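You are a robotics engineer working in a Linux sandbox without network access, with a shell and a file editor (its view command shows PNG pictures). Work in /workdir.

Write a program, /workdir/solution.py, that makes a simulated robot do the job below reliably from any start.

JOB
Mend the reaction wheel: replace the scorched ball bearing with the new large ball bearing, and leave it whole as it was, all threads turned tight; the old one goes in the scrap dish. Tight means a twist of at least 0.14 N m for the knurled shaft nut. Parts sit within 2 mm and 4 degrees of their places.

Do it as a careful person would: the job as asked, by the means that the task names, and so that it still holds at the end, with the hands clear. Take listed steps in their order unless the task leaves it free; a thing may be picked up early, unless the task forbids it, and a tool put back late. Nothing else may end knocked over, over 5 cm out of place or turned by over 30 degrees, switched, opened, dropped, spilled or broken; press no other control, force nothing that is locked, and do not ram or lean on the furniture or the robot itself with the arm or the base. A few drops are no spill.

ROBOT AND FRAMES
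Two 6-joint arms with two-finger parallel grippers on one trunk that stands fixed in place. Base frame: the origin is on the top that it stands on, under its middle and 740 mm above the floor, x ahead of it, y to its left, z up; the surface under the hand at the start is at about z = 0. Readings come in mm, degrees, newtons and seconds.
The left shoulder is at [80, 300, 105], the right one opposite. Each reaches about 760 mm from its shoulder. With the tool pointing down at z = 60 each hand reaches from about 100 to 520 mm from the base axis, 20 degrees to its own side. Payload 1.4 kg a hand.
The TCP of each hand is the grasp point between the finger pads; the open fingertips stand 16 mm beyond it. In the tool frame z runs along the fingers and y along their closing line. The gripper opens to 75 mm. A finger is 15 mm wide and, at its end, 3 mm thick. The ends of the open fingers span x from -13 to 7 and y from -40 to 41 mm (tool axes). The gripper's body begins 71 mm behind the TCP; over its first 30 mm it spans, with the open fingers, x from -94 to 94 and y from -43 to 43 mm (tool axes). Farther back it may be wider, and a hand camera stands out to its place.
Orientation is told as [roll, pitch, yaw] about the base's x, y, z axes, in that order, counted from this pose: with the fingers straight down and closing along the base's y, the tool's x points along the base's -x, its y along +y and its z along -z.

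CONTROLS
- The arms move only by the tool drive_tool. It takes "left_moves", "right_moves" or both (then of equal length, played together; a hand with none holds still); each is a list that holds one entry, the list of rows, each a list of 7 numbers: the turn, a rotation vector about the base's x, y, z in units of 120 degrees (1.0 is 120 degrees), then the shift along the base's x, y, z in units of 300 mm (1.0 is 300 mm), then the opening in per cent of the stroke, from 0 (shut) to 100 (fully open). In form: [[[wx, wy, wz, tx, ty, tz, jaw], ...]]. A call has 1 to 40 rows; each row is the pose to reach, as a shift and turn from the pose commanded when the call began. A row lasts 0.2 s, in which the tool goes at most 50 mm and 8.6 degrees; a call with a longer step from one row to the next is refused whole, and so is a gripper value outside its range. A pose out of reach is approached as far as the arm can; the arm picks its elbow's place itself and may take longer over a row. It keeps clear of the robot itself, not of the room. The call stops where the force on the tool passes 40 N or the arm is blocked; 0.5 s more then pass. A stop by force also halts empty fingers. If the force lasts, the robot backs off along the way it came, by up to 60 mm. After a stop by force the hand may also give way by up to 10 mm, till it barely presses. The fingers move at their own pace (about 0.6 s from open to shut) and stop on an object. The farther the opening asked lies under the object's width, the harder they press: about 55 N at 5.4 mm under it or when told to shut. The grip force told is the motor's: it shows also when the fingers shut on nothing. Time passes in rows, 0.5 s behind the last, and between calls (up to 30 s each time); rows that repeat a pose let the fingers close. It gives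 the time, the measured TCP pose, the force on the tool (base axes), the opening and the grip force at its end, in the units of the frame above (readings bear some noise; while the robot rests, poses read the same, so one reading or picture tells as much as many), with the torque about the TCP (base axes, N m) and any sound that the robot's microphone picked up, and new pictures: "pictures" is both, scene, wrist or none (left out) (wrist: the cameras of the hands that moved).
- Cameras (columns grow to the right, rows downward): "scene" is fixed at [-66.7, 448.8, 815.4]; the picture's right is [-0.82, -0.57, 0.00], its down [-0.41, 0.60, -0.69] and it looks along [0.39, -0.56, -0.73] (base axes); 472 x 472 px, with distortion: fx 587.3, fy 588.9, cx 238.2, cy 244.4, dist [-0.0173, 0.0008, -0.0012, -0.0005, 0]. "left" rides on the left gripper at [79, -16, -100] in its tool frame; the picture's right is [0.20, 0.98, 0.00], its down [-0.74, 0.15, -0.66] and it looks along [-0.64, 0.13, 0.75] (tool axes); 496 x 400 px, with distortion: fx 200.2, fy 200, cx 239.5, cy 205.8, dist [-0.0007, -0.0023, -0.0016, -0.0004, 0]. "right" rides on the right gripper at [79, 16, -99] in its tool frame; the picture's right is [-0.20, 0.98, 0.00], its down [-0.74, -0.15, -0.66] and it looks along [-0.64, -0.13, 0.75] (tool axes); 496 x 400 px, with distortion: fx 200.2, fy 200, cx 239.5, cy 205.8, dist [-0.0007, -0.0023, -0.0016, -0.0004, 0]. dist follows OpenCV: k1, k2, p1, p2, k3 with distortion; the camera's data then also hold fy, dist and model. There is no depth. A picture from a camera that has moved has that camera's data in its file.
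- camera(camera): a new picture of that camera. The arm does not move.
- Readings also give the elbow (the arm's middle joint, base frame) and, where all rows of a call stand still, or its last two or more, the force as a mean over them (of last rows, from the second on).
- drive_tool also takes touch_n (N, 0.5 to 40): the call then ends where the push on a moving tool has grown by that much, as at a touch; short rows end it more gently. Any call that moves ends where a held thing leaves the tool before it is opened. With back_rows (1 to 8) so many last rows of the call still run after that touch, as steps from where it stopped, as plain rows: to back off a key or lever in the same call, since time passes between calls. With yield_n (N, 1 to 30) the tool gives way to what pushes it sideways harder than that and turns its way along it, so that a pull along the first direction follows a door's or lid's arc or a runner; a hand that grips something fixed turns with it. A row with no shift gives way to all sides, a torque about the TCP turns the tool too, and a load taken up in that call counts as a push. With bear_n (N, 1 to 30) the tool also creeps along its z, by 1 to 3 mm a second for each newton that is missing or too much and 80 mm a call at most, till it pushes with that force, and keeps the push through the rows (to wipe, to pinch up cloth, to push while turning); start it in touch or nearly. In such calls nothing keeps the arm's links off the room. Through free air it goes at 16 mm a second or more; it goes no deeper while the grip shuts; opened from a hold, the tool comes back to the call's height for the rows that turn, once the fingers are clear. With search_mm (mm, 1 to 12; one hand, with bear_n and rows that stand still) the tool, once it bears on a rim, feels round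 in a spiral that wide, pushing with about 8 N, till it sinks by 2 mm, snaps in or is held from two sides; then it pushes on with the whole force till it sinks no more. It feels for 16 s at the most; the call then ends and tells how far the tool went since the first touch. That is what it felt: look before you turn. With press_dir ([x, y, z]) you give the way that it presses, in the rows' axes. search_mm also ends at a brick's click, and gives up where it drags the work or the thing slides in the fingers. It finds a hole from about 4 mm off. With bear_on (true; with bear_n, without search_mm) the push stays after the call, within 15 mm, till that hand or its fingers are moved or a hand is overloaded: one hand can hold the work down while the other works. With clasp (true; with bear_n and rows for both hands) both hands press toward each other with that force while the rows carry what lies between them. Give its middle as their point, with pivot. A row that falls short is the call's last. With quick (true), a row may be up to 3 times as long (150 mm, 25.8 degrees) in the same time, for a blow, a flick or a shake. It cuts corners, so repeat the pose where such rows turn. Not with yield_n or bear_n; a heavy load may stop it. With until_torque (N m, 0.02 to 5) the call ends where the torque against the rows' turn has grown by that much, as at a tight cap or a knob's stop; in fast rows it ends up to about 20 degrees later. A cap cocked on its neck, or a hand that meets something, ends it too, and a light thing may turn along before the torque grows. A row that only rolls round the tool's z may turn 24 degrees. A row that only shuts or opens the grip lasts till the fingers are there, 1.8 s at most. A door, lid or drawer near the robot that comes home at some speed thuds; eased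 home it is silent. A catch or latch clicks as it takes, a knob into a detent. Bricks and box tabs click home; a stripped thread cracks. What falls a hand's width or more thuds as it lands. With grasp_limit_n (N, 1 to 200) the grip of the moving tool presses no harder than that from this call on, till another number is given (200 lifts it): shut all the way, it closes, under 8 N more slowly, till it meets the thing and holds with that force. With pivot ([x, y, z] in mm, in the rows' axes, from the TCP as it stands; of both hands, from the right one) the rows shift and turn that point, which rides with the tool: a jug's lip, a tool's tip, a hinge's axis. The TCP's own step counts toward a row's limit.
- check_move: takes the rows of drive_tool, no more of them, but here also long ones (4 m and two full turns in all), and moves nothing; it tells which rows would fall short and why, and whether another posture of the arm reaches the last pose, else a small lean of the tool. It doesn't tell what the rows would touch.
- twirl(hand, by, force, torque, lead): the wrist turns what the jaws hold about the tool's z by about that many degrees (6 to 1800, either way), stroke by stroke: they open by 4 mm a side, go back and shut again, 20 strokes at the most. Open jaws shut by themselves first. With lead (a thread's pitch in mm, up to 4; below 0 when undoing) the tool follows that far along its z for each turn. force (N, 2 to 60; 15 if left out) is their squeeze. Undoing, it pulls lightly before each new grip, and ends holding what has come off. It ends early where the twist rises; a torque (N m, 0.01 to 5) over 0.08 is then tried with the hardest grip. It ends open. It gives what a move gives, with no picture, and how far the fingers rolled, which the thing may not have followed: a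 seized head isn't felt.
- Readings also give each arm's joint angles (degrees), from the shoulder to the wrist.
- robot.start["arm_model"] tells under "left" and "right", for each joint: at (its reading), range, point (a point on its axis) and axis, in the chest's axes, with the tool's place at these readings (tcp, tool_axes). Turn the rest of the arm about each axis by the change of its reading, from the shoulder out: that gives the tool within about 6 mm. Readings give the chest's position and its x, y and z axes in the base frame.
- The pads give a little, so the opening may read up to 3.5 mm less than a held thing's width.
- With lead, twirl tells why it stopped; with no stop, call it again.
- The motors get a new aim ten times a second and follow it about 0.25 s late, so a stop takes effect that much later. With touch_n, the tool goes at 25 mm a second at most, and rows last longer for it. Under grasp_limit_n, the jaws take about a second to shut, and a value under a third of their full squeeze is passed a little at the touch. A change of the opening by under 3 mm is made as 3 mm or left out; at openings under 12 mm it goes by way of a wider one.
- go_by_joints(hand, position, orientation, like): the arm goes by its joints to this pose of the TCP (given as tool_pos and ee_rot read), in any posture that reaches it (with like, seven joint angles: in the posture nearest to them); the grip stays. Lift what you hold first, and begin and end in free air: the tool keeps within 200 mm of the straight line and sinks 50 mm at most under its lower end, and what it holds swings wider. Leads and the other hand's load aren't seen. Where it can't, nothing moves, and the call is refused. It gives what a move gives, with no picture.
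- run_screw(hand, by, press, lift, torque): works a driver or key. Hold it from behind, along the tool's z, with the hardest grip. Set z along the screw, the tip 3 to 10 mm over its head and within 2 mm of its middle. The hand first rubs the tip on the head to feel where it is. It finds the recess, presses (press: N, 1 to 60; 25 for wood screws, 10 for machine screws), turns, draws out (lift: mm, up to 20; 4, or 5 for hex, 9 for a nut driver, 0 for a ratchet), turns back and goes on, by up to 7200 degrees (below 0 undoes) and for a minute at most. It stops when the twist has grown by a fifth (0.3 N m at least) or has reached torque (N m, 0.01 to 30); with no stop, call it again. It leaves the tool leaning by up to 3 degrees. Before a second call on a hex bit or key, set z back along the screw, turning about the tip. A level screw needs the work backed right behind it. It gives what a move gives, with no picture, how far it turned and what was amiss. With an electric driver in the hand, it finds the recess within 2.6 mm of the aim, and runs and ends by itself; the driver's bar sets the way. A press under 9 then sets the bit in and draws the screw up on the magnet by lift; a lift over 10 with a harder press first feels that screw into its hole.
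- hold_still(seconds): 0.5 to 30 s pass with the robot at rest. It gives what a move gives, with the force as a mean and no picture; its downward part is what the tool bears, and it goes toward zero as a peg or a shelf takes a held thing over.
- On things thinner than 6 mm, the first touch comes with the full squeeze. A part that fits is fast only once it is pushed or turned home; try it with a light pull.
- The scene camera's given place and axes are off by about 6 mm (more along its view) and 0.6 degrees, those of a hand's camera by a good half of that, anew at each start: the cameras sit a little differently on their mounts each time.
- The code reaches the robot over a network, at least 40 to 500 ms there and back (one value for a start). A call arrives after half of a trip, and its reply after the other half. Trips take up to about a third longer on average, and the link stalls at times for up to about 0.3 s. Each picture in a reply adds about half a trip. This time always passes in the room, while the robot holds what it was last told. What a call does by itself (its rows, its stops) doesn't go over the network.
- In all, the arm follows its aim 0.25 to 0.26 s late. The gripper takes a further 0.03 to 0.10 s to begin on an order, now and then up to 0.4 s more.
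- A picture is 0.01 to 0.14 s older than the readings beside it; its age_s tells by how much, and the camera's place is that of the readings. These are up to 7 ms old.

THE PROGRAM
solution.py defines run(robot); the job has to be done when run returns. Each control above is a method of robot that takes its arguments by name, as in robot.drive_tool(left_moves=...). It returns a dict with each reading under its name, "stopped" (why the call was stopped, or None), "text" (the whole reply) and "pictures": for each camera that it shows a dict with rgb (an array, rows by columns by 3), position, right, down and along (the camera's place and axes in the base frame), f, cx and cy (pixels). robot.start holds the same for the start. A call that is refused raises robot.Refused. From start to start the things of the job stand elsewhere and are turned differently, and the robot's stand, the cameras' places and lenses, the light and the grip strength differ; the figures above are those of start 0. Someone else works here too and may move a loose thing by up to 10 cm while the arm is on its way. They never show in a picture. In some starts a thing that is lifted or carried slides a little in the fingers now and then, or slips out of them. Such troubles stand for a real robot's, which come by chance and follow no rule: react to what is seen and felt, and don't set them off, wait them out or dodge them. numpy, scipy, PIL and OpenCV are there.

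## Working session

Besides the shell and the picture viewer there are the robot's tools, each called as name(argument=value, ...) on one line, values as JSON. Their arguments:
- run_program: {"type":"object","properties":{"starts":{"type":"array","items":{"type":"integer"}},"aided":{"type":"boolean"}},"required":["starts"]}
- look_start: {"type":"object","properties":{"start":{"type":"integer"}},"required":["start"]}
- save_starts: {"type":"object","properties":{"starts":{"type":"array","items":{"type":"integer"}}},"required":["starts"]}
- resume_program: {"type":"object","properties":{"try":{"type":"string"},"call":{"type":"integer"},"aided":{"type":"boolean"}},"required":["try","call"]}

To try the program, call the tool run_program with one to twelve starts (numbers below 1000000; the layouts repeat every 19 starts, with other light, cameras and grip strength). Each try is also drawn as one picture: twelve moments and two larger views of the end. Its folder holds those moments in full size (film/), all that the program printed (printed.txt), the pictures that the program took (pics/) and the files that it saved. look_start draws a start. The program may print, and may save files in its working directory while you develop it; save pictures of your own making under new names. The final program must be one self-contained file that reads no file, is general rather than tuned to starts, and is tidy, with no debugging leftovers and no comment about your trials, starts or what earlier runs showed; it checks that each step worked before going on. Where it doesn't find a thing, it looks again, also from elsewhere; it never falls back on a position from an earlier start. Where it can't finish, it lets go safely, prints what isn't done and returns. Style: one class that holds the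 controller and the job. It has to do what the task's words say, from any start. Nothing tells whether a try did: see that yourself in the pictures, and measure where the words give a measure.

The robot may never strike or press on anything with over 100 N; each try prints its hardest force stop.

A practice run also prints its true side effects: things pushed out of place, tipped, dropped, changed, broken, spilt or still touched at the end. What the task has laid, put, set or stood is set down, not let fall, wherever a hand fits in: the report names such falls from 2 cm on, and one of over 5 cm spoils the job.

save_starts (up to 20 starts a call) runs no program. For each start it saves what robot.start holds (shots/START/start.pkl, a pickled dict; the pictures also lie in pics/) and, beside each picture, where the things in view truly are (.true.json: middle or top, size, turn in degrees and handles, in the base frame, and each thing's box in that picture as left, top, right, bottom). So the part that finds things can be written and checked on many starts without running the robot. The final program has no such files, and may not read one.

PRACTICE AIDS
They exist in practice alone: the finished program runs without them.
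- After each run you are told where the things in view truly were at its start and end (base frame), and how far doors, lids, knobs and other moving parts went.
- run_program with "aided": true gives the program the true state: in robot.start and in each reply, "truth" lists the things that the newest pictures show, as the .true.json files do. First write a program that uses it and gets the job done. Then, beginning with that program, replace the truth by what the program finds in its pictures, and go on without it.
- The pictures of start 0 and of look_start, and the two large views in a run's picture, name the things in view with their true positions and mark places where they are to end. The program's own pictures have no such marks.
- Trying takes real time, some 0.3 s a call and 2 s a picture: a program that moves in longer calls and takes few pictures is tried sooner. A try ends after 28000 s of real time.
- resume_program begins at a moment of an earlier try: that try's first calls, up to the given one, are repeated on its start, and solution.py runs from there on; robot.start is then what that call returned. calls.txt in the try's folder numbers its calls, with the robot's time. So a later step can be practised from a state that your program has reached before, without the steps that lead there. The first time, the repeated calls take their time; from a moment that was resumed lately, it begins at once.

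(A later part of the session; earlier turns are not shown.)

```bash
cd /workdir; for s in 4 5 12 13 14; do echo "=== $s"; grep -v "reg \|fit \|dish \|TRUTH" runs/059_start$s/log.txt | grep -B3 -A1 "!! .*\(out of reach\|blocked\)" | cut -c1-190 | sed 's/approached as far as the arm can//' | head -48; done
```

```text
=== 4
 55 t88 go [-296.6 -94.5 49.5] miss [2.0 3.9 -0.0 1.1 -0.5 0.1] F [0.8 -0.2 -1.8] Tz -0.03 w 43.5 
 56 jaw 75 -> 74.5 0.1 moved [0.3 -0.4 0.8 -0.3 -0.0 0.0]
 57 t92 go [-298.3 -98.9 165.0] miss [2.1 4.3 3.6 0.5 -0.1 0.4] F [0.5 0.6 -1.3] Tz 0.02 w 74.5 
   !! 58 None ["left hand out of reach, : row 1 (row 1: the arm would meet the robot's body; short by 7.0 mm and 1.0 degrees)"]
 59 t94 go [-300.3 -103.2 161.4] miss [-0.5 0.1 -0.1 -0.1 0.0 0.1] F [0.6 0.4 -0.8] Tz -0.02 w 74.5 
## withdraw failed a move was cut short: left hand out of reach, 
== shoved: checkpoint 59 t=94 bias [-0.12 0.34 0.37 -1.46 0.04 0.17] lag [0.39 0.74 0.72 0.45 0.49 0.54] err [0.2 0.5 -0.3 0.1 -0.1 -1.9] jig [271.9 180.4 -0.3] {'dish': '[55 -285]', 'new be
## hold new bearing yaw -45 lean 20
   !! 102 None ["left hand out of reach, : row 2 (row 2: the arm would meet the robot's body; short by 6.0 mm and 3.0 degrees)"]
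 103 t100 go [-299.9 -103.3 161.5] miss [0.5 0.4 0.5 -0.1 -0.0 -0.2] F [0.2 -0.5 -0.2] Tz 0.03 w 51.7 
--
The other hand could not help, as the new bearing is out of reach.
 271 jaw 75 -> 75.1 0.0 moved [0.2 -0.7 -1.7 -0.3 -0.1 0.0]
 272 t174 go [-306.8 -50.0 165.0] miss [-0.8 -0.2 -1.9 -0.3 -0.0 0.1] F [0.5 -2.0 -2.2] Tz -0.04 w 75.1 
   !! 273 None ["right hand out of reach, : row 8 (row 8: the arm would meet the robot's body; short by 30.0 mm and 3.0 degrees)"]
 274 t179 go [-306.0 -49.8 166.9] miss [-4.5 0.9 -1.8 -0.6 0.2 1.1] F [0.7 -3.3 -1.9] Tz -0.01 w 75.1 
--
== recovered: checkpoint 276 t=180 bias [-0.15 -0.02 0.51 -1.17 -0.18 -0.08] lag [0.40 0.64 0.66 0.60 0.39 0.54] err [0.2 0.5 -0.3 0.1 -0.1 -1.9] jig [271.9 180.4 -0.3] {'dish': '[55 -285]',
 277 t181 go [-61.1 288.2 185.0] miss [-1.0 0.3 0.2 -0.0 0.0 -0.0] F [0.5 -0.1 0.6] Tz -0.05 w 74.5 
 278 t182 go [212.1 468.8 185.0] miss [-0.8 0.1 0.1 -0.2 -0.5 0.1] F [-1.0 -0.7 -1.3] Tz 0.04 w 74.5 
   !! 279 None ["right hand out of reach, : row 8 (row 8: the arm would meet the robot's body; short by 16.0 mm and 1.0 degrees)"]
 280 t186 go [-30.2 127.5 171.5] miss [-1.2 3.2 -1.0 0.1 0.4 0.4] F [1.9 -2.9 -2.0] Tz -0.03 w 75.1 
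The other hand could not help, as a move was cut short: right hand out of reach, .
 281 jaw 75 -> 75.1 0.1 moved [-0.0 -0.0 0.1 0.1 0.0 0.0]
 282 t188 go [-29.0 124.3 172.6] miss [0.0 -0.1 -0.3 -0.1 -0.0 -0.0] F [-1.3 3.2 1.4] Tz 0.00 w 75.1 
   !! 283 None ["right hand out of reach, : row 7 (row 7: the arm would meet the robot's body; short by 9.0 mm and 1.0 degrees)"]
 284 t192 go [-29.1 124.4 172.9] miss [0.3 1.1 0.7 -0.1 -0.1 0.4] F [1.1 -2.9 -1.5] Tz -0.04 w 75.1 
--
== recovered: checkpoint 287 t=198 bias [-0.22 -0.16 0.55 -0.86 -0.06 -0.25] lag [0.46 0.59 0.63 0.45 0.32 0.54] err [0.2 0.4 -0.3 0.1 -0.1 -1.9] jig [271.8 180.5 -0.2] {'dish': '[55 -286]'}
 288 t202 go [-60.6 288.1 185.0] miss [-1.7 -3.0 0.4 -0.6 0.0 -0.0] F [-0.1 -1.3 -0.3] Tz 0.00 w 74.5 
 289 t203 go [212.1 468.8 185.0] miss [-0.0 -0.7 -3.1 -0.3 0.1 -0.4] F [-1.1 -0.1 -2.2] Tz 0.07 w 74.5 
   !! 290 None ["right hand out of reach, : row 8 (row 8: the arm would meet the robot's body; short by 18.0 mm and 1.0 degrees)"]
 291 t207 go [-30.8 123.3 172.5] miss [-2.2 4.7 -0.7 0.1 0.2 0.8] F [0.1 -0.1 0.2] Tz -0.04 w 75.1 
The other hand could not help, as a move was cut short: right hand out of reach, .
 292 jaw 75 -> 75.1 0.1 moved [-0.4 -0.2 -0.1 -0.0 -0.0 0.2]
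 293 t209 go [-29.0 118.4 173.1] miss [-0.1 0.7 0.5 0.2 0.0 -0.1] F [0.1 1.3 1.2] Tz 0.02 w 75.1 
   !! 294 None ["right hand out of reach, : row 7 (row 7: the arm would meet the robot's body; short by 17.0 mm and 2.0 degrees)"]
 295 t213 go [-28.9 117.7 172.6] miss [-2.3 2.8 -1.4 -0.1 0.1 0.4] F [0.7 -2.7 -1.8] Tz -0.01 w 75.1 
--
== recovered: checkpoint 298 t=218 bias [-0.23 -0.08 0.41 -0.55 -0.18 -0.32] lag [0.49 0.63 0.71 0.28 0.25 0.56] err [0.2 0.4 -0.3 0.1 -0.1 -1.9] jig [271.8 180.7 -0.1] {'dish': '[55 -286]'}
 299 t223 go [-60.4 287.9 185.0] miss [-0.2 -2.8 -0.8 -0.2 -0.1 -0.3] F [-0.5 -1.1 -2.5] Tz 0.01 w 74.5 
 300 t224 go [212.1 468.8 185.0] miss [-0.5 0.3 -0.2 0.0 0.0 0.0] F [1.0 1.5 0.7] Tz 0.04 w 74.5 
   !! 301 None ["right hand out of reach, : row 8 (row 8: the arm would meet the robot's body; short by 29.0 mm and 2.0 degrees)"]
 302 t228 go [-28.3 114.8 174.4] miss [-0.6 0.6 0.6 -0.3 0.2 0.6] F [1.3 -4.1 -2.8] Tz -0.04 w 75.1 
The other hand could not help, as a move was cut short: right hand out of reach, .
 303 jaw 75 -> 75.1 0.0 moved [-0.3 0.2 0.1 -0.0 0.1 0.0]
 304 t230 go [-28.0 114.4 173.9] miss [0.1 0.0 -0.0 -0.0 -0.0 -0.1] F [0.6 -1.5 0.0] Tz -0.03 w 75.1 
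   !! 305 None ["right hand out of reach, : row 7 (row 7: the arm would meet the robot's body; short by 19.0 mm and 2.0 degrees)"]
=== 5
 29 t82 go [-174.4 -171.3 18.0] miss [-0.7 1.3 -1.6 0.1 -0.1 0.1] F [1.7 -2.1 10.6] Tz -0.03 w 51.8 
 30 jaw 0 -> 30.7 58.8 moved [-1.8 1.6 0.1 0.4 0.4 0.1]
 31 t85 go [-175.5 -171.0 37.7] miss [0.4 -3.2 4.1 -0.7 0.2 -0.1] F [0.0 -1.1 -1.8] Tz 0.05 w 30.7 
   !! 32 None ["right hand out of reach, : row 15 (row 15: the arm would meet the robot's body; short by 3.0 mm and 6.0 degrees)"]
 34 t94 go [-176.0 -167.7 33.6] miss [1.9 3.7 4.8 0.2 -0.2 -0.5] F [0.0 -0.5 1.0] Tz -0.01 w 30.7 
The other hand could not help, as a move was cut short: right hand out of reach, .
 35 t96 go [-177.8 -171.4 101.5] miss [-0.2 1.7 0.9 -0.2 0.0 0.2] F [-0.3 -0.1 -1.3] Tz 0.00 w 30.7 
   !! 36 None ["right hand out of reach, : row 19 (row 19: the arm would meet the robot's body; short by 4.0 mm and 7.0 degrees)"]
   !! 38 None ["right hand out of reach, : row 1 (row 1: the arm would meet the robot's body; short by 5.0 mm and 3.0 degrees)"]
 39 t104 go [-177.5 -173.2 100.6] miss [33.7 18.8 22.5 -0.6 1.7 -81.9] F [1.1 1.2 0.4] Tz -0.04 w 30.7 
=== 12
 107 t204 go [-138.9 -183.2 50.8] miss [3.8 -2.1 -0.8 -0.4 -0.0 0.7] F [0.0 0.0 0.6] Tz 0.03 w 51.6 
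## hold new bearing yaw 75 lean -35
 130 t213 go [-139.3 -105.7 55.4] miss [0.2 -0.6 0.2 -0.4 0.1 -0.3] F [0.2 -0.1 1.7] Tz -0.03 w 51.6 
   !! 131 None ["left hand out of reach, : row 1 (row 1: the arm would meet the robot's body; short by 4.0 mm and 0.0 degrees)"]
 132 t215 go [-136.1 -104.2 53.8] miss [0.6 -1.4 3.8 -0.5 -0.3 0.2] F [-0.5 -1.4 -0.4] Tz 0.02 w 51.6 
=== 13
 42 t82 go [-189.0 -171.9 18.6] miss [-0.2 1.8 -1.9 0.5 -0.1 0.1] F [-0.8 -3.5 11.3] Tz -0.01 w 52.1 
 43 jaw 0 -> 30.8 53.6 moved [-0.3 0.1 -0.1 -0.3 -0.0 0.1]
 44 t84 go [-189.2 -173.5 38.3] miss [-0.1 -3.8 0.8 -0.5 0.1 -0.1] F [1.1 0.5 -1.5] Tz 0.02 w 30.8 
   !! 45 None ["right hand out of reach, : row 17 (row 17: the arm would meet the robot's body; short by 6.0 mm and 6.0 degrees)"]
 47 t94 go [-189.2 -169.5 37.6] miss [0.3 -2.1 4.9 0.1 -0.0 -0.1] F [-1.6 -1.0 0.3] Tz -0.01 w 30.8 
The other hand could not help, as a move was cut short: right hand out of reach, .
 48 t96 go [-189.6 -167.5 103.6] miss [-0.8 -5.1 -0.8 -0.6 0.2 0.0] F [0.1 1.3 -1.1] Tz 0.00 w 30.8 
   !! 49 None ["right hand out of reach, : row 16 (row 16: the arm would meet the robot's body; short by 5.0 mm and 8.0 degrees)"]
 51 t106 go [-188.9 -162.4 104.4] miss [0.3 -3.3 0.2 -1.0 -0.1 -1.1] F [-0.1 1.0 -0.2] Tz 0.01 w 30.8 
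--
 121 t290 go [-187.7 -174.1 21.1] miss [-0.4 0.3 1.1 0.2 0.2 -0.4] F [0.2 -2.4 -0.3] Tz -0.01 w 51.8 
 122 jaw 0 -> 30.4 55.5 moved [-0.6 0.8 0.2 -0.1 0.0 0.2]
 123 t293 go [-188.4 -173.6 38.1] miss [0.6 -0.5 -0.8 -0.3 -0.0 -0.2] F [0.3 -1.2 -1.8] Tz 0.03 w 30.4 
   !! 124 None ["right hand out of reach, : row 12 (row 12: the arm would meet the robot's body; short by 6.0 mm and 6.0 degrees)"]
 126 t301 go [-188.9 -173.0 39.1] miss [0.7 -0.5 -0.3 0.2 -0.0 -0.1] F [0.3 1.3 0.9] Tz 0.01 w 30.4 
The other hand could not help, as a move was cut short: right hand out of reach, .
 127 t303 go [-189.6 -172.5 99.2] miss [-0.8 -1.1 -0.6 -0.2 -0.0 0.2] F [0.2 -0.2 -1.3] Tz 0.00 w 30.4 
   !! 128 None ["right hand out of reach, : row 11 (row 11: the arm would meet the robot's body; short by 4.0 mm and 4.0 degrees)"]
 130 t310 go [-188.8 -171.4 99.8] miss [1.9 -0.4 0.3 -0.6 -0.2 -0.4] F [-0.4 0.1 -1.2] Tz 0.00 w 30.4 
--
 448 t965 go [-180.7 -165.2 33.3] miss [0.5 0.0 -0.1 0.2 0.0 0.3] F [-0.1 1.1 0.3] Tz 0.05 w 51.8 
 449 jaw 0 -> 30.8 55.0 moved [0.0 0.5 -0.2 0.1 0.0 -0.0]
 450 t967 go [-181.3 -165.9 50.9] miss [-0.1 0.1 1.7 -0.0 0.0 0.0] F [-0.2 -1.3 -1.6] Tz 0.00 w 30.8 
   !! 451 None ["left hand out of reach, : row 17 (row 17: the arm would meet the robot's body; short by 4.0 mm and 6.0 degrees)"]
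 453 t978 go [-181.8 -164.0 49.1] miss [0.9 -1.0 -2.2 0.2 1.3 -0.6] F [-0.7 1.0 0.9] Tz -0.01 w 30.8 
=== 14
 33 t67 go [70.1 128.2 16.4] miss [-0.9 -0.0 -0.1 -0.0 0.4 0.0] F [0.3 0.5 5.6] Tz -0.04 w 51.6 
 34 jaw 0 -> 30.4 50.1 moved [-2.7 -0.8 -0.2 -0.2 0.6 -0.3]
 35 t70 go [67.5 127.1 34.6] miss [-2.6 -0.2 -0.7 -0.0 0.6 0.0] F [-0.5 -0.7 -2.0] Tz 0.03 w 30.4 
   !! 37 None ["left hand out of reach, : row 13 (row 13: the arm would meet the robot's body; short by 6.0 mm and 5.0 degrees)", 'the left forearm leant on s
   !! 38 None ['the left forearm leant on something, up to 16 N']
--
 190 t168 go [25.1 141.3 16.6] miss [3.2 -5.5 -2.9 -2.2 0.5 1.7] F [-5.7 6.7 11.8] Tz -0.26 w 51.6 
 191 jaw 0 -> 30.4 50.3 moved [1.6 -8.4 -0.8 -2.0 -0.2 -0.6]
 192 t170 go [23.6 138.4 36.8] miss [2.2 0.5 -3.1 -0.3 2.0 0.7] F [0.3 -0.3 -2.4] Tz 0.01 w 30.4 
   !! 193 None ["left hand out of reach, : row 26 (row 26: the arm would meet the robot's body; short by 5.0 mm and 0.0 degrees)"]
 195 t185 go [21.9 137.5 40.2] miss [-5.9 8.0 11.6 2.3 -1.2 -0.3] F [0.7 0.9 -0.1] Tz 0.03 w 30.4 
--
 368 t529 go [81.9 105.7 30.4] miss [0.4 -0.7 0.2 0.0 0.1 -0.0] F [1.6 -0.8 0.8] Tz -0.01 w 51.6 
 369 jaw 0 -> 32.0 50.4 moved [0.1 0.4 -0.0 0.1 0.1 0.0]
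 370 t532 go [81.6 106.7 48.1] miss [-2.2 0.3 -2.9 0.0 0.4 -0.1] F [-0.3 -0.1 -1.6] Tz 0.01 w 32.0 
   !! 371 stopped in row 22 (left hand): the arm was blocked (forearm on the robot's body); the commanded pose is now the measured one ["left hand out of reach, approached as far as the arm 
   !! 372 None ['stops so far: 1']
```

```bash
cd /workdir; for s in 1 4 5 6 11 12 13 14; do grep -m1 "== surveyed" runs/059_start$s/log.txt | sed 's/bias.*jig/jig/'; done; grep -h "== take the cover off" runs/0[45]*_start{14,128,147}/log.txt | sed 's/bias.*jig/jig/'
```

```text
== surveyed: checkpoint 6 t=14 jig [160.2 79.7 0.1] {'dish': '[50 -292]', 'new bearing': '[-62 -120]'}
== surveyed: checkpoint 6 t=14 jig [272.8 184.3 1.1] {'dish': '[47 -291]', 'new bearing': '[-218 -55]'}
== surveyed: checkpoint 6 t=14 jig [283.1 81.9 0.7] {'dish': '[51 -291]', 'new bearing': '[-170 -169]'}
== surveyed: checkpoint 6 t=13 jig [266.8 82.2 0.7] {'dish': '[50 -292]', 'new bearing': '[-150 -104]'}
== surveyed: checkpoint 6 t=14 jig [277.0 178.1 0.8] {'dish': '[-23 -242]', 'new bearing': '[-199 -73]'}
== surveyed: checkpoint 6 t=13 jig [218.5 134.0 1.2] {'dish': '[51 -292]', 'new bearing': '[-142 -181]'}
== surveyed: checkpoint 6 t=14 jig [269.8 79.9 0.7] {'dish': '[50 -293]', 'new bearing': '[-182 -168]'}
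== surveyed: checkpoint 6 t=15 jig [236.9 132.9 0.8] {'dish': '[38 -173]', 'new bearing': '[-133 -59]'}
== take the cover off: checkpoint 6 t=15 jig [238.5 133.2 1.1] {'dish': '[38 -172]', 'new bearing': '[-133 -59]'}
== take the cover off: checkpoint 6 t=13 jig [238.0 133.1 1.0] {'dish': '[37 -172]', 'new bearing': '[-134 -60]'}
```

View /workdir/runs/059_start4/film.png

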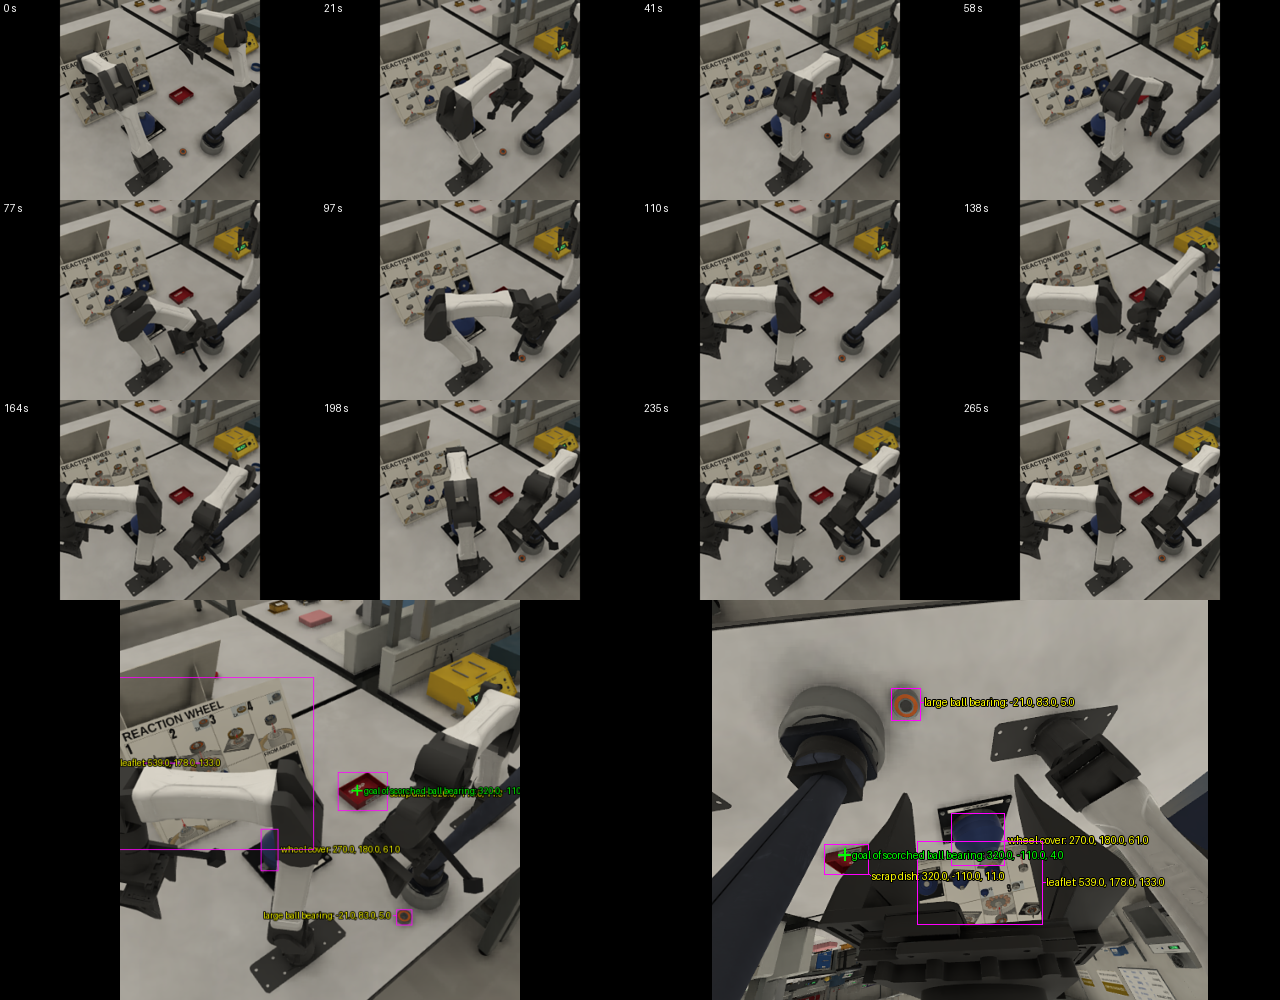

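```bash
cd /workdir; ls; ls dev; wc -l dev/p*.py; cat dev/p9_main.py
```

```text
dev
pics
runs
shots
solution.py
start0
__pycache__
bak1
bak10
bak2
bak3
bak4
bak5
bak6
bak7
bak8
bak9
build.py
dbg.py
ed.py
env.py
ev.py
ex_chk.py
ex_flip.py
ex_move.py
ex_nut.py
ex_tpl.py
final_020.py
final_029.py
final_045.py
final_057.py
job.py
mk.py
mock.py
mont.py
off.py
old
p0_head.py
p1_arm.py
p2_eye.py
p3_hand.py
p4_job.py
p5_back.py
p9_main.py
plot.py
x_320.py
x_help.py
x_probe.py
x_shove.py
  220 dev/p0_head.py
  233 dev/p1_arm.py
  453 dev/p2_eye.py
  155 dev/p3_hand.py
  388 dev/p4_job.py
  240 dev/p5_back.py
   91 dev/p9_main.py
   14 dev/plot.py
 1794 total

    # ---------------------------------------------------------------- the job

    def recover(self, name):
        """After a setback: empty the hand, and find out whether the part is in the wheel."""
        if self.held and name not in self.stack:
            if self.blocked and not self.on_jig(self.load_foot(), 0):
                self.snags.append(self.load_foot())
            self.rise(max(self.clear_height(name) - self.load_height(), 0))
            self.set_down()
            return
        self.held = None
        self.set_jaw(min(max(self.width, PARTS[name].width) + 14, 75))
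        self.rise(max(140 - self.tool[2, 3], 0))
        if name not in self.places:
            self.travel(self.over_seat('cover', 50), self.shaft_grip('cover'))
            self.check_shaft(self.look(), name)

    def ask_other_hand(self, name):
        """Have the other arm bring a loose part nearer that this one cannot find or get at."""
        self.forget(name)
        self.go(*self.route(self.stand(*REST)))
        helper = copy(self)
        try:
            views = helper.find_wheel(OTHER[self.hand], self.jig[:3, 3])
            if views:
                helper.room = np.maximum(self.room, helper.clear_table(views)[1])
                helper.map_wall()
                helper.pick_up(name)
                helper.set_down()
        except SETBACKS as error:
            print('The other hand could not help, as %s.' % error)
        helper.withdraw()
        helper.go(*helper.route(helper.stand(*REST)))
        self.forget(name)
        self.read_joints()

    def persist(self, action, name):
        setback = None
        for _ in range(ATTEMPTS):
            try:
                if setback:
                    print('Trying again, as %s.' % setback)
                    self.recover(name)
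                if isinstance(setback, LookupError) and name not in self.stack:
                    self.ask_other_hand(name)
                return action(name)
            except SETBACKS as error:
                setback = error
        raise setback

    def withdraw(self):
        """Put down or let go of what is held, and lift the hand clear."""
        if self.held and self.held.name not in self.stack:
            self.rise(max(self.clear_height(self.held.name) - self.load_height(), 0))
            self.set_down()
        self.held = None
        self.set_jaw(75)
        self.rise(max(165 - self.tool[2, 3], 0))

    def steps(self):
        plan = [('take the cover off', self.park, 'cover'),
                ('take the nut off', self.park, 'nut'),
                ('take the flywheel off', self.park, 'flywheel'),
                ('scrap the old bearing', self.scrap, 'old bearing'),
                ('fit the new bearing', self.press_on, 'new bearing'),
                ('fit the flywheel', self.press_on, 'flywheel'),
                ('fit the small bearing', self.see_to, 'small bearing'),
                ('tighten the nut', self.screw_on, 'nut'),
                ('fit the cover', self.press_on, 'cover'),
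                ('see that the old bearing is still in the dish', self.scrap, 'old bearing')]
        return [('find the things', self.survey)] + [
            (text, partial(self.persist, action, name)) for text, action, name in plan]

    def work(self):
        steps = self.steps()
        try:
            while steps:
                steps[0][1]()
                del steps[0]
            print('The wheel is mended.')
        except SETBACKS as error:
            print('Stopped, as %s. Not done: %s.' % (error, ', '.join(text for text, _ in steps)))
        try:
            self.withdraw()
        except SETBACKS as error:
            print('The hand is not clear, as %s.' % error)


def run(robot):
    WheelMender(robot).work()
```

```bash
cd /workdir; cat dev/p0_head.py dev/p1_arm.py
```

```text
"""Mend the reaction wheel: swap its scorched ball bearing for the new one.

Lengths are in mm, angles in degrees, forces in N. A pose is a 4 x 4 matrix in the base frame, and
a twist is a shift and a rotation vector about the pose's own origin, both along the base's axes.
"""
from copy import copy
from functools import partial
from itertools import product
from types import SimpleNamespace

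import cv2
import numpy as np
from scipy import linalg, ndimage
from scipy.spatial.transform import Rotation

UP = np.array([0.0, 0.0, 1.0])
DOWN = np.diag([-1.0, 1.0, -1.0])

# Joints: spring rate in N mm per degree, the lag that friction causes, the gears' play each way.
STIFFNESS = np.array([1400.0, 1400.0, 1400.0, 175.0, 175.0, 87.0])
FRICTION = np.array([0.45, 0.7, 0.6, 0.3, 0.5, 0.65])
BACKLASH = np.array([0.15, 0, 0, 0, 0.1, 0.15])
SLACK = 1.5  # how much of the margin to its limits a joint may use once a move is planned

# Hand, in tool axes. A finger's y counts outward from its pad.
FINGER_EDGE = np.array([[-32.9, 0, -20], [-6.06, 0, 16], [7, 0, 16], [7, 2.72, 16],
                        [7, 7.5, -11.2], [7, 23.7, -50]])
FINGER_SECTIONS = [(16, -6.1, 2.8), (-11.2, -26.4, 7.5), (-60, -63, 28)]  # z, least x, thickness
BODY = [(-94, 5), (-45, 45), (-190, -66)]
CAMERA_BODY = [(55, 105), (-38, 38), (-135, -76)]
CARRIAGE = [(-95, -70), (5, 36), (-70, -52)]  # at the root of each finger
PAD_MIDDLE = np.array([-1.0, 0.0, 10.0])
PICK_LEANS = range(-35, 36, 5)  # how far the hand may lean outward to pick a part up
PUT_LEANS = (-8, 42)  # and to put it down

# Weights on linear red, green and blue that bring a colour out.
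LIGHT = np.array([1, 1, 1], np.float32) / 3
WARM = np.array([1, 0, -1], np.float32)
BLUE = -WARM
NOT_RED = np.array([-0.4, 0.7, 0.7], np.float32)


def warm_hue(low, high, least):
    """A test for colours between red (0) and yellow (1) that are at least that strong."""
    return lambda r, g, b: ((r - b > least) & (r > 1.8 * b)
                            & (g - b > low * (r - b)) & (g - b < high * (r - b)))


def is_blue(r, g, b):
    return (b - r > 0.04) & (b > 1.7 * r)


def is_dim(r, g, b):
    return g < 0.45


def is_dark_spot(r, g, b):
    surround = cv2.morphologyEx(g.copy(), cv2.MORPH_CLOSE, np.ones((21, 21), np.uint8))
    return g < np.minimum(0.45 * surround, 0.1)


def part_model(profile, rings, hull=0, under=None, lip=None, tint=None, **figures):
    return SimpleNamespace(profile=profile, radius=profile[0][1], top=profile[-1][0], rings=rings,
                           hull=profile[:hull], under=under, lip=lip,
                           tint=tint or (rings[0][1] + rings[1][1]) / 2, **figures)


def bearing_model(radius, rings, **figures):
    return part_model([(0, radius), (10, radius)], rings, under=rings, width=2 * radius, weight=0.4,
                      **figures)


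# profile: (height, radius) from the foot up; seat: the foot's height in the wheel; gates: heights
# over the seat at which it is centred on its way down; snug: the height under which the wheel holds
# it; width: the diameter that is gripped; toe: the fingertips' height over the foot in a grip.
# rings: (height, radius, side) of round edges, side being 1 where the channel rises outward by at
# least step; hull: so much of the profile makes a silhouette that is fitted instead; under: the
# rings that it shows when turned over; lip: the radius of an edge at the foot, of which only the
# near side shows then; tint: the radius at which its colour shows best.
PARTS = {
    'cover': part_model(
        [(0, 56.5), (35.5, 56.5), (69.5, 30.1), (86, 15)], [(69.5, 30.1, 1), (35.5, 56.5, -1)],
        hull=3, seat=18, gates=(68, 12), snug=8, width=30, toe=70.5, weight=2.0,
        colour=is_blue, channel=BLUE, step=0.012),
    'nut': part_model(
        [(0, 14), (14, 14)], [(14, 4.4, 1), (14, 14, 1)], under=[(14, 4.4, 1), (12, 14, 1)],
        lip=8.1, seat=65, gates=(13.5,), snug=7, width=28, toe=2.5, weight=0.5,
        colour=is_dark_spot, channel=LIGHT, step=0.02),
    'flywheel': part_model(
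        [(0, 47), (14.5, 47), (37, 14)], [(14.5, 38, 1), (14.5, 46.95, -1)],
        seat=27, gates=(53,), snug=38, width=43, toe=14, weight=3.7,
        colour=warm_hue(0.35, 0.7, 0.05), channel=WARM, step=0.03),
    'small bearing': bearing_model(
        14, [(10.3, 8.6, 1), (10.3, 11.2, -1)], seat=54, gates=(26, 14), snug=10, toe=3,
        colour=is_blue, channel=BLUE, step=0.02),
    'old bearing': bearing_model(
        16, [(10.5, 8.9, -1), (10.5, 13, 1)], seat=26, gates=(), snug=38, toe=1,
        colour=warm_hue(0.15, 0.45, 0.015), tint=7, channel=WARM, step=0.004),
    'new bearing': bearing_model(
        16, [(10.7, 8.9, 1), (10.7, 12.9, -1)], seat=26, gates=(54, 41), snug=38, toe=1,
        colour=warm_hue(0.09, 0.35, 0.25), channel=WARM, step=0.06),
}
# Ways in which a dropped part may lie: (tilt, count of directions), and heights on the jig.
TILTS = [(0, 1), (22, 6), (45, 10), (68, 12), (90, 14)]
LEDGES = (8, 22, 40, 62)
DISH = SimpleNamespace(spans=[(-55, 55), (-40, 40), (0, 22)], top=22, floor=4,
                       colour=warm_hue(-0.15, 0.08, 0.07))
PLATE = np.array([[75.0, -80], [75, 80], [-75, 80], [-75, -80]])
LABEL = np.array([[-61.5, -60], [-72.3, -60], [-72.3, 60], [-61.5, 60]])
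PLATE_TOP = 8.0
TRAY = [(8, 57), (24, 57), (36, 16), (76, 5)]
SHAFT_TIP = 75.0
PITCH = 1.25
ATTEMPTS = 7  # tries at each step
SETBACKS = (RuntimeError, LookupError, ValueError, cv2.error)
HOME = 2.0  # a part that is seen lower than this over its seat is home
TIGHT = 0.2  # N m at which a stroke ends; 0.14 is asked for
NUT_SQUEEZE = 42  # holds that twist, but lets the fingers slip before the thread is overloaded
STROKE = 110.0  # the hand rolls this far each way to turn the nut
# Places to look from: the hand's distance from its column, height and outward lean.
HIGH_STAND = (205, 200, 12)
SEARCH_STANDS = [(190, 135, -8), (260, 160, 6), (360, 160, 14), (450, 150, 22)]
SIDE_ROOM = (330, 250)  # how far a search may go out past a column: high up, and near the table
REST = (-48, 227, 185, 10)  # where the idle hand waits; its direction comes first
OTHER = {'left': 'right', 'right': 'left'}
LEAFLET_GAP = 150.0  # nothing that is nearer behind the shaft is taken for the leaflet's print
WIDE_REACHES = (12, 8, 5, 3, 2, 1.5)  # pixels searched for edges while the arm's errors are unknown


def turn(vector):
    return cv2.Rodrigues(np.radians(np.asarray(vector, float)))[0]


def pose(position, rotation=np.eye(3)):
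    result = np.eye(4)
    result[:3, :3], result[:3, 3] = rotation, position
    return result


def carry(frame, points):
    return np.asarray(points, float) @ frame[:3, :3].T + frame[:3, 3]


def nudge(frame, twist):
    return pose(frame[:3, 3] + twist[:3], turn(twist[3:]) @ frame[:3, :3])


def gap(goal, frame):
    """The twist that takes frame to goal."""
    spin = Rotation.from_matrix(goal[:3, :3] @ frame[:3, :3].T).as_rotvec(degrees=True)
    return np.r_[goal[:3, 3] - frame[:3, 3], spin]


def unit(vectors):
    return vectors / (np.linalg.norm(vectors, axis=-1, keepdims=True) + 1e-12)


def angle(first, second):
    return np.degrees(np.arctan2(np.linalg.norm(np.cross(first, second)), first @ second))


def tilt_to(start, end):
    """The least rotation that takes one direction to another."""
    return turn(unit(np.cross(start, end)) * angle(start, end))


def about(point, rotation):
    return pose(point - rotation @ point, rotation)


def turned_over(name, frame):
    return frame @ about(UP * PARTS[name].top / 2, DOWN)


def leaning(lean):
    """The base's axes in tool axes while the hand leans outward, its camera's side down."""
    return turn([0, lean, 0]) @ DOWN


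def circle(height, radius, count=64):
    angles = np.arange(count) * 2 * np.pi / count
    return np.c_[radius * np.cos(angles), radius * np.sin(angles), np.full(count, float(height))]


def solid(profile):
    return np.vstack([circle(height, radius) for height, radius in profile])


def box(spans):
    return np.array(np.meshgrid(*spans), float).reshape(3, -1).T


def ring(height, radius, side):
    """Points round a level edge, each with the edge's direction."""
    points = circle(height, radius, int(20 + radius))
    return np.c_[points, side * unit(np.cross(UP, points))]


def silhouette(points, eye):
    """Points along the outline of a convex body as the eye sees it, each with its direction."""
    ahead = unit(points.mean(axis=0) - eye)
    right = unit(np.cross(ahead, [0.3, 0.2, 1.0]))
    local = (points - eye) @ np.c_[right, np.cross(ahead, right), ahead]
    flat = (local[:, :2] / local[:, 2:]).astype(np.float32)
    hull, edges = points[cv2.convexHull(flat, clockwise=True, returnPoints=False)[:, 0]], []
    for start, end in zip(hull, np.roll(hull, -1, axis=0)):
        count = int(np.linalg.norm(end - start) / 4) + 1
        shares = (np.arange(count)[:, None] + 0.5) / count
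        edges.append(np.c_[start + shares * (end - start),
                           np.tile(unit(end - start), (count, 1))])
    return np.vstack(edges)


def stroke(start, end, count):
    """Points along a straight edge, each with the edge's direction."""
    start, end = np.asarray(start, float), np.asarray(end, float)
    points = start + np.linspace(0.1, 0.9, count)[:, None] * (end - start)
    return np.c_[points, np.tile(unit(end - start), (count, 1))]


class WheelMender:
    """One arm does the job. Its camera tells where the hand and the parts truly are.

    The other arm only helps when a dropped part has rolled out of the first one's reach.
    """

    def __init__(self, robot):
        self.robot = robot
        self.now = dict(robot.start)
        self.model = robot.start['arm_model']
        self.held = None
        self.blocked = False
        self.places = {}  # poses of the things on the table
        self.lost_at = {}  # where missing things were last
        self.snags = []  # places where something unseen was in the way
        self.wall = []  # cylinders that stand in for the leaflet
        # The parts that are in the wheel, each with its height over its seat.
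        self.stack = {name: 0.0 for name in PARTS if name != 'new bearing'}
        self.aims = {hand: self.read_pose(hand) for hand in OTHER}
        self.learn_arm('left')

    # ---------------------------------------------------------------- the arm's model

    def learn_arm(self, hand):
        self.hand, model = hand, self.model[hand]
        chest = pose(self.now['chest position'], np.transpose(self.now['chest axes']))
        self.moving = np.linalg.norm(model['axis'], axis=1) > 0.5
        self.home = np.array(model['at'])[self.moving]
        self.limits = np.array(model['range'])[self.moving] + [2.5, -2.5]
        self.points = carry(chest, model['point'])[self.moving]
        self.axes = unit(np.array(model['axis'])[self.moving] @ chest[:3, :3].T)
        tool_axes = Rotation.from_matrix(np.transpose(model['tool_axes'])).as_matrix()
        self.tool_home = chest @ pose(model['tcp'], tool_axes)
        self.column = self.points[0, :2]
        self.inward = -np.sign(self.column[1])
        self.jaw = self.now[self.hand + '_width']
        self.bias, self.lag = np.zeros(6), FRICTION.copy()
        self.force = np.zeros(3)
        # Unknowns: joint zeros, the hand's twist on its flange, a local rest, the jig's x, y, yaw.
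        self.error = np.zeros(21)
        self.doubt = np.diag(np.square([1, 1, 1, 2.5, 2.5, 2.5] + [0.7] * 3 + [0.4] * 3
                                       + [1] * 3 + [0.3] * 3 + [40, 40, 10]))
        self.mount = None
        self.q = np.array(self.now[self.hand + '_joint angles'])[self.moving]
        self.read_joints()
        self.q_seen = self.q

    def read_pose(self, hand):
        spin = Rotation.from_euler('xyz', self.now[hand + '_ee_rot'], degrees=True).as_matrix()
        return pose(self.now[hand + '_tool_pos'], spin @ DOWN)

    def read_joints(self):
        """The links' angles: the motors' (from the tool's finer reading) less the gears' play."""
        rough = np.array(self.now[self.hand + '_joint angles'])[self.moving]
        motors = self.solve(self.read_pose(self.hand), rough, self.chain)[0]
        self.q = np.clip(self.q, motors - BACKLASH, motors + BACKLASH)
        self.width = self.now[self.hand + '_width']

    def chain(self, q):
        """The tool's pose as the motors tell it, and its twist per degree of each joint."""
        frame, points, axes = np.eye(4), [], []
        for axis, point, change in zip(self.axes, self.points, q - self.home):
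            points.append(carry(frame, point))
            axes.append(frame[:3, :3] @ axis)
            frame = frame @ about(point, turn(axis * change))
        tool = frame @ self.tool_home
        return tool, np.c_[np.radians(np.cross(axes, tool[:3, 3] - points)), axes].T

    def true_chain(self, q):
        tool, jacobian = self.chain(q + self.error[:6])
        mount = self.error[6:12].reshape(2, 3) @ tool[:3, :3].T
        return nudge(tool, mount.ravel() + self.error[12:18]), jacobian

    @property
    def aim(self):
        return self.aims[self.hand]

    @property
    def tool(self):
        return self.true_chain(self.q)[0]

    @property
    def jig(self):
        return pose([*self.error[18:20], 0], turn(UP * self.error[20]))

    def solve(self, goal, q, chain=None, slack=0.0):
        """Joint angles for a pose, and whether the arm can take them."""
        weight = np.array([1, 1, 1, 3.5, 3.5, 3.5])
        for _ in range(30):
            tool, jacobian = (chain or self.true_chain)(q)
            miss = gap(goal, tool) * weight
            if np.abs(miss).max() < 0.01:
                return q, bool(np.all(np.abs(q - np.clip(q, *self.limits.T)) <= slack))
            slope = jacobian * weight[:, None]
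            step = np.linalg.solve(slope.T @ slope + 0.003 * np.eye(6), slope.T @ miss)
            q = q + step * min(1, 25 / np.abs(step).max())
        return q, False

    def bearing_of(self, point):
        """The direction of a point as seen from the arm's column."""
        return np.degrees(np.arctan2(point[1] - self.column[1], point[0] - self.column[0]))

    def around(self, direction, distance, height):
        return np.r_[self.column, height] + turn(UP * direction)[:, 0] * distance

    def joints_for(self, goal, slack=0.0):
        """Joint angles for a pose with the elbow up, or None if it is out of reach."""
        direction = self.bearing_of(goal[:3, 3])
        heading = turn(-UP * direction) @ goal[:3, 1]
        seed = np.array([self.home[0] + direction * self.axes[0, 2], 20, 95, 65, 90, 0])
        seed[5] = np.degrees(np.arctan2(-heading[0], heading[1]))
        q, good = self.solve(goal, seed, slack=slack)
        return q if good else None

    # ---------------------------------------------------------------- moving

    def call(self, control, **arguments):
        try:
            reply = getattr(self.robot, control)(**arguments)
        except self.robot.Refused as error:
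            raise RuntimeError('a call was refused: %s' % error) from error
        self.now.update({'pictures': {}, 'stopped': None, **reply})
        self.read_joints()
        return reply

    def moves(self, aims):
        twists = [gap(aim, self.aim) for aim in aims]
        rows = [[*(t[3:] / 120), *(t[:3] / 300), min(self.jaw / 0.75, 100.0)] for t in twists]
        return {self.hand + '_moves': [np.array(rows).tolist()]}

    def drive(self, aims, may_stop=False, **options):
        """Send commanded poses as rows; tell whether they all ran without a stop."""
        while aims:
            batch, aims = aims[:40], aims[40:]
            extra = dict(options, pictures='none') if aims else options
            reply = self.call('drive_tool', **self.moves(batch), **extra)
            trouble = reply['stopped'] or ', '.join(key for key in reply if 'out of reach' in key)
            self.aims[self.hand] = self.read_pose(self.hand) if trouble else batch[-1]
            self.blocked = bool(reply['stopped'])
            if self.held and trouble:
                self.call('hold_still', seconds=0.5)
            if self.held and self.width < PARTS[self.held.name].width - 6:
                name = self.held.name
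                self.lost_at[name], self.held = self.load_foot(), None
                raise RuntimeError('the %s slipped out of the fingers' % name)
            if trouble and not may_stop:
                kind = RuntimeError if self.blocked else LookupError
                raise kind('a move was cut short: %s' % trouble)
            if trouble:
                return False
        return True

    def between(self, start, end, share):
        """Joint angles part way along a straight path that bends only to pass the arm's column."""
        q = start + share * (end - start)
        ends = np.array([self.true_chain(angles)[0][:3, 3] for angles in (start, end)])
        point = ends[0] + share * (ends[1] - ends[0])
        least = min(*np.linalg.norm(ends[:, :2] - self.column, axis=1), 200)
        distance = max(np.linalg.norm(point[:2] - self.column), least)
        goal = pose(self.around(self.bearing_of(point), distance, point[2]),
                    self.true_chain(q)[0][:3, :3])
        exact, good = self.solve(goal, q, slack=SLACK)
        return exact if good else q

    def is_free(self, goal):
        """Whether the arm can come down to a pose, and a little aside, clear of the robot."""
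        end = self.joints_for(goal)
        if end is None:
            return False
        over = self.joints_for(self.raised(goal, max(110 - goal[2, 3], 0)), SLACK)
        aims = [self.chain(self.between(*ends, share))[0]
                for ends in ((self.q, over), (over, end)) for share in (0.3, 0.7, 1)]
        aims += [pose(shift) @ self.chain(end)[0] for shift in circle(0, 8, 5)]
        return 'would meet' not in self.call('check_move', **self.moves(aims))['text']

    def go(self, *goals, jaw=None, push=0.0, speed=200.0, spin=35.0, free=True, **options):
        """Take the hand through true poses, bearing what it holds and pushing upward by push.

        The command leads each joint by its friction and by what its spring gives under the load.
        After a move through free air, what is still missing corrects that lead. Where the arm
        falls short, it goes back the way it came.
        """
        path, lifts = [self.q], [self.force]
        force = UP * (push + (PARTS[self.held.name].weight if self.held else 0))
        for goal in goals:
            start, end = path[-1], self.solve(goal, path[-1], slack=SLACK)
            end = end[0] if end[1] else self.joints_for(goal, SLACK)
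            if end is None:
                raise RuntimeError('a place is out of reach')
            twist = gap(goal, self.true_chain(start)[0])
            swing = max(np.linalg.norm(twist[3:]), abs(end[5] - start[5]))
            seconds = 1.6 * max(np.linalg.norm(twist[:3]) / speed, swing / spin,
                                np.linalg.norm(force - lifts[-1]) / 30)
            count = max(int(np.ceil(seconds / 0.2)), 1)
            shares = (1 - np.cos(np.pi * np.arange(1, count + 1) / count)) / 2
            path += [self.between(start, end, share) for share in shares]
            lifts += [lifts[-1] + share * (force - lifts[-1]) for share in shares]

        def give(q, lift):
            return np.degrees(self.chain(q)[1][:3].T @ lift) / STIFFNESS

        lead = self.solve(self.aim, self.q, self.chain)[0] - self.q - give(self.q, self.force)
        side = np.clip((lead - self.bias) / self.lag, -1, 1)
        aims = []
        if jaw is not None and jaw != self.jaw:
            self.jaw, aims = jaw, [self.aim]
        for before, q, lift in zip(path, path[1:], lifts[1:]):
            side = np.clip(side + (q - before) / 0.05, -1, 1)
            angles = q + self.bias + side * self.lag + give(q, lift)
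            aim = self.chain(np.clip(angles, *(self.limits + [-2, 2]).T))[0]
            last = aims[-1] if aims else self.aim
            twist = gap(aim, last)
            longest = 3 if options.get('quick') else 1
            count = int(max(np.linalg.norm(twist[:3]) / 48, np.linalg.norm(twist[3:]) / 8.3)
                        / longest) + 1
            aims += [nudge(last, twist * k / count) for k in range(1, count + 1)]
        self.force, self.q = force, path[max(len(path) - 4, 0)]
        try:
            done = self.drive(aims, **options)
        except LookupError:
            passed = np.abs(np.array(path) - self.q).max(axis=1).argmin()
            self.go(*[self.true_chain(q)[0] for q in path[:max(passed, 1):2][::-1]], may_stop=True)
            raise
        if done and free:
            miss = np.clip(path[-1] - self.q, -0.6, 0.6) * (np.abs(side) > 0.99)
            self.bias += 0.45 * miss
            self.lag = np.clip(self.lag + 0.25 * side * miss, FRICTION / 2, FRICTION * 2)
        return done

    def set_jaw(self, width, **options):
        self.jaw = width
        return self.drive([self.aim], **options)
```

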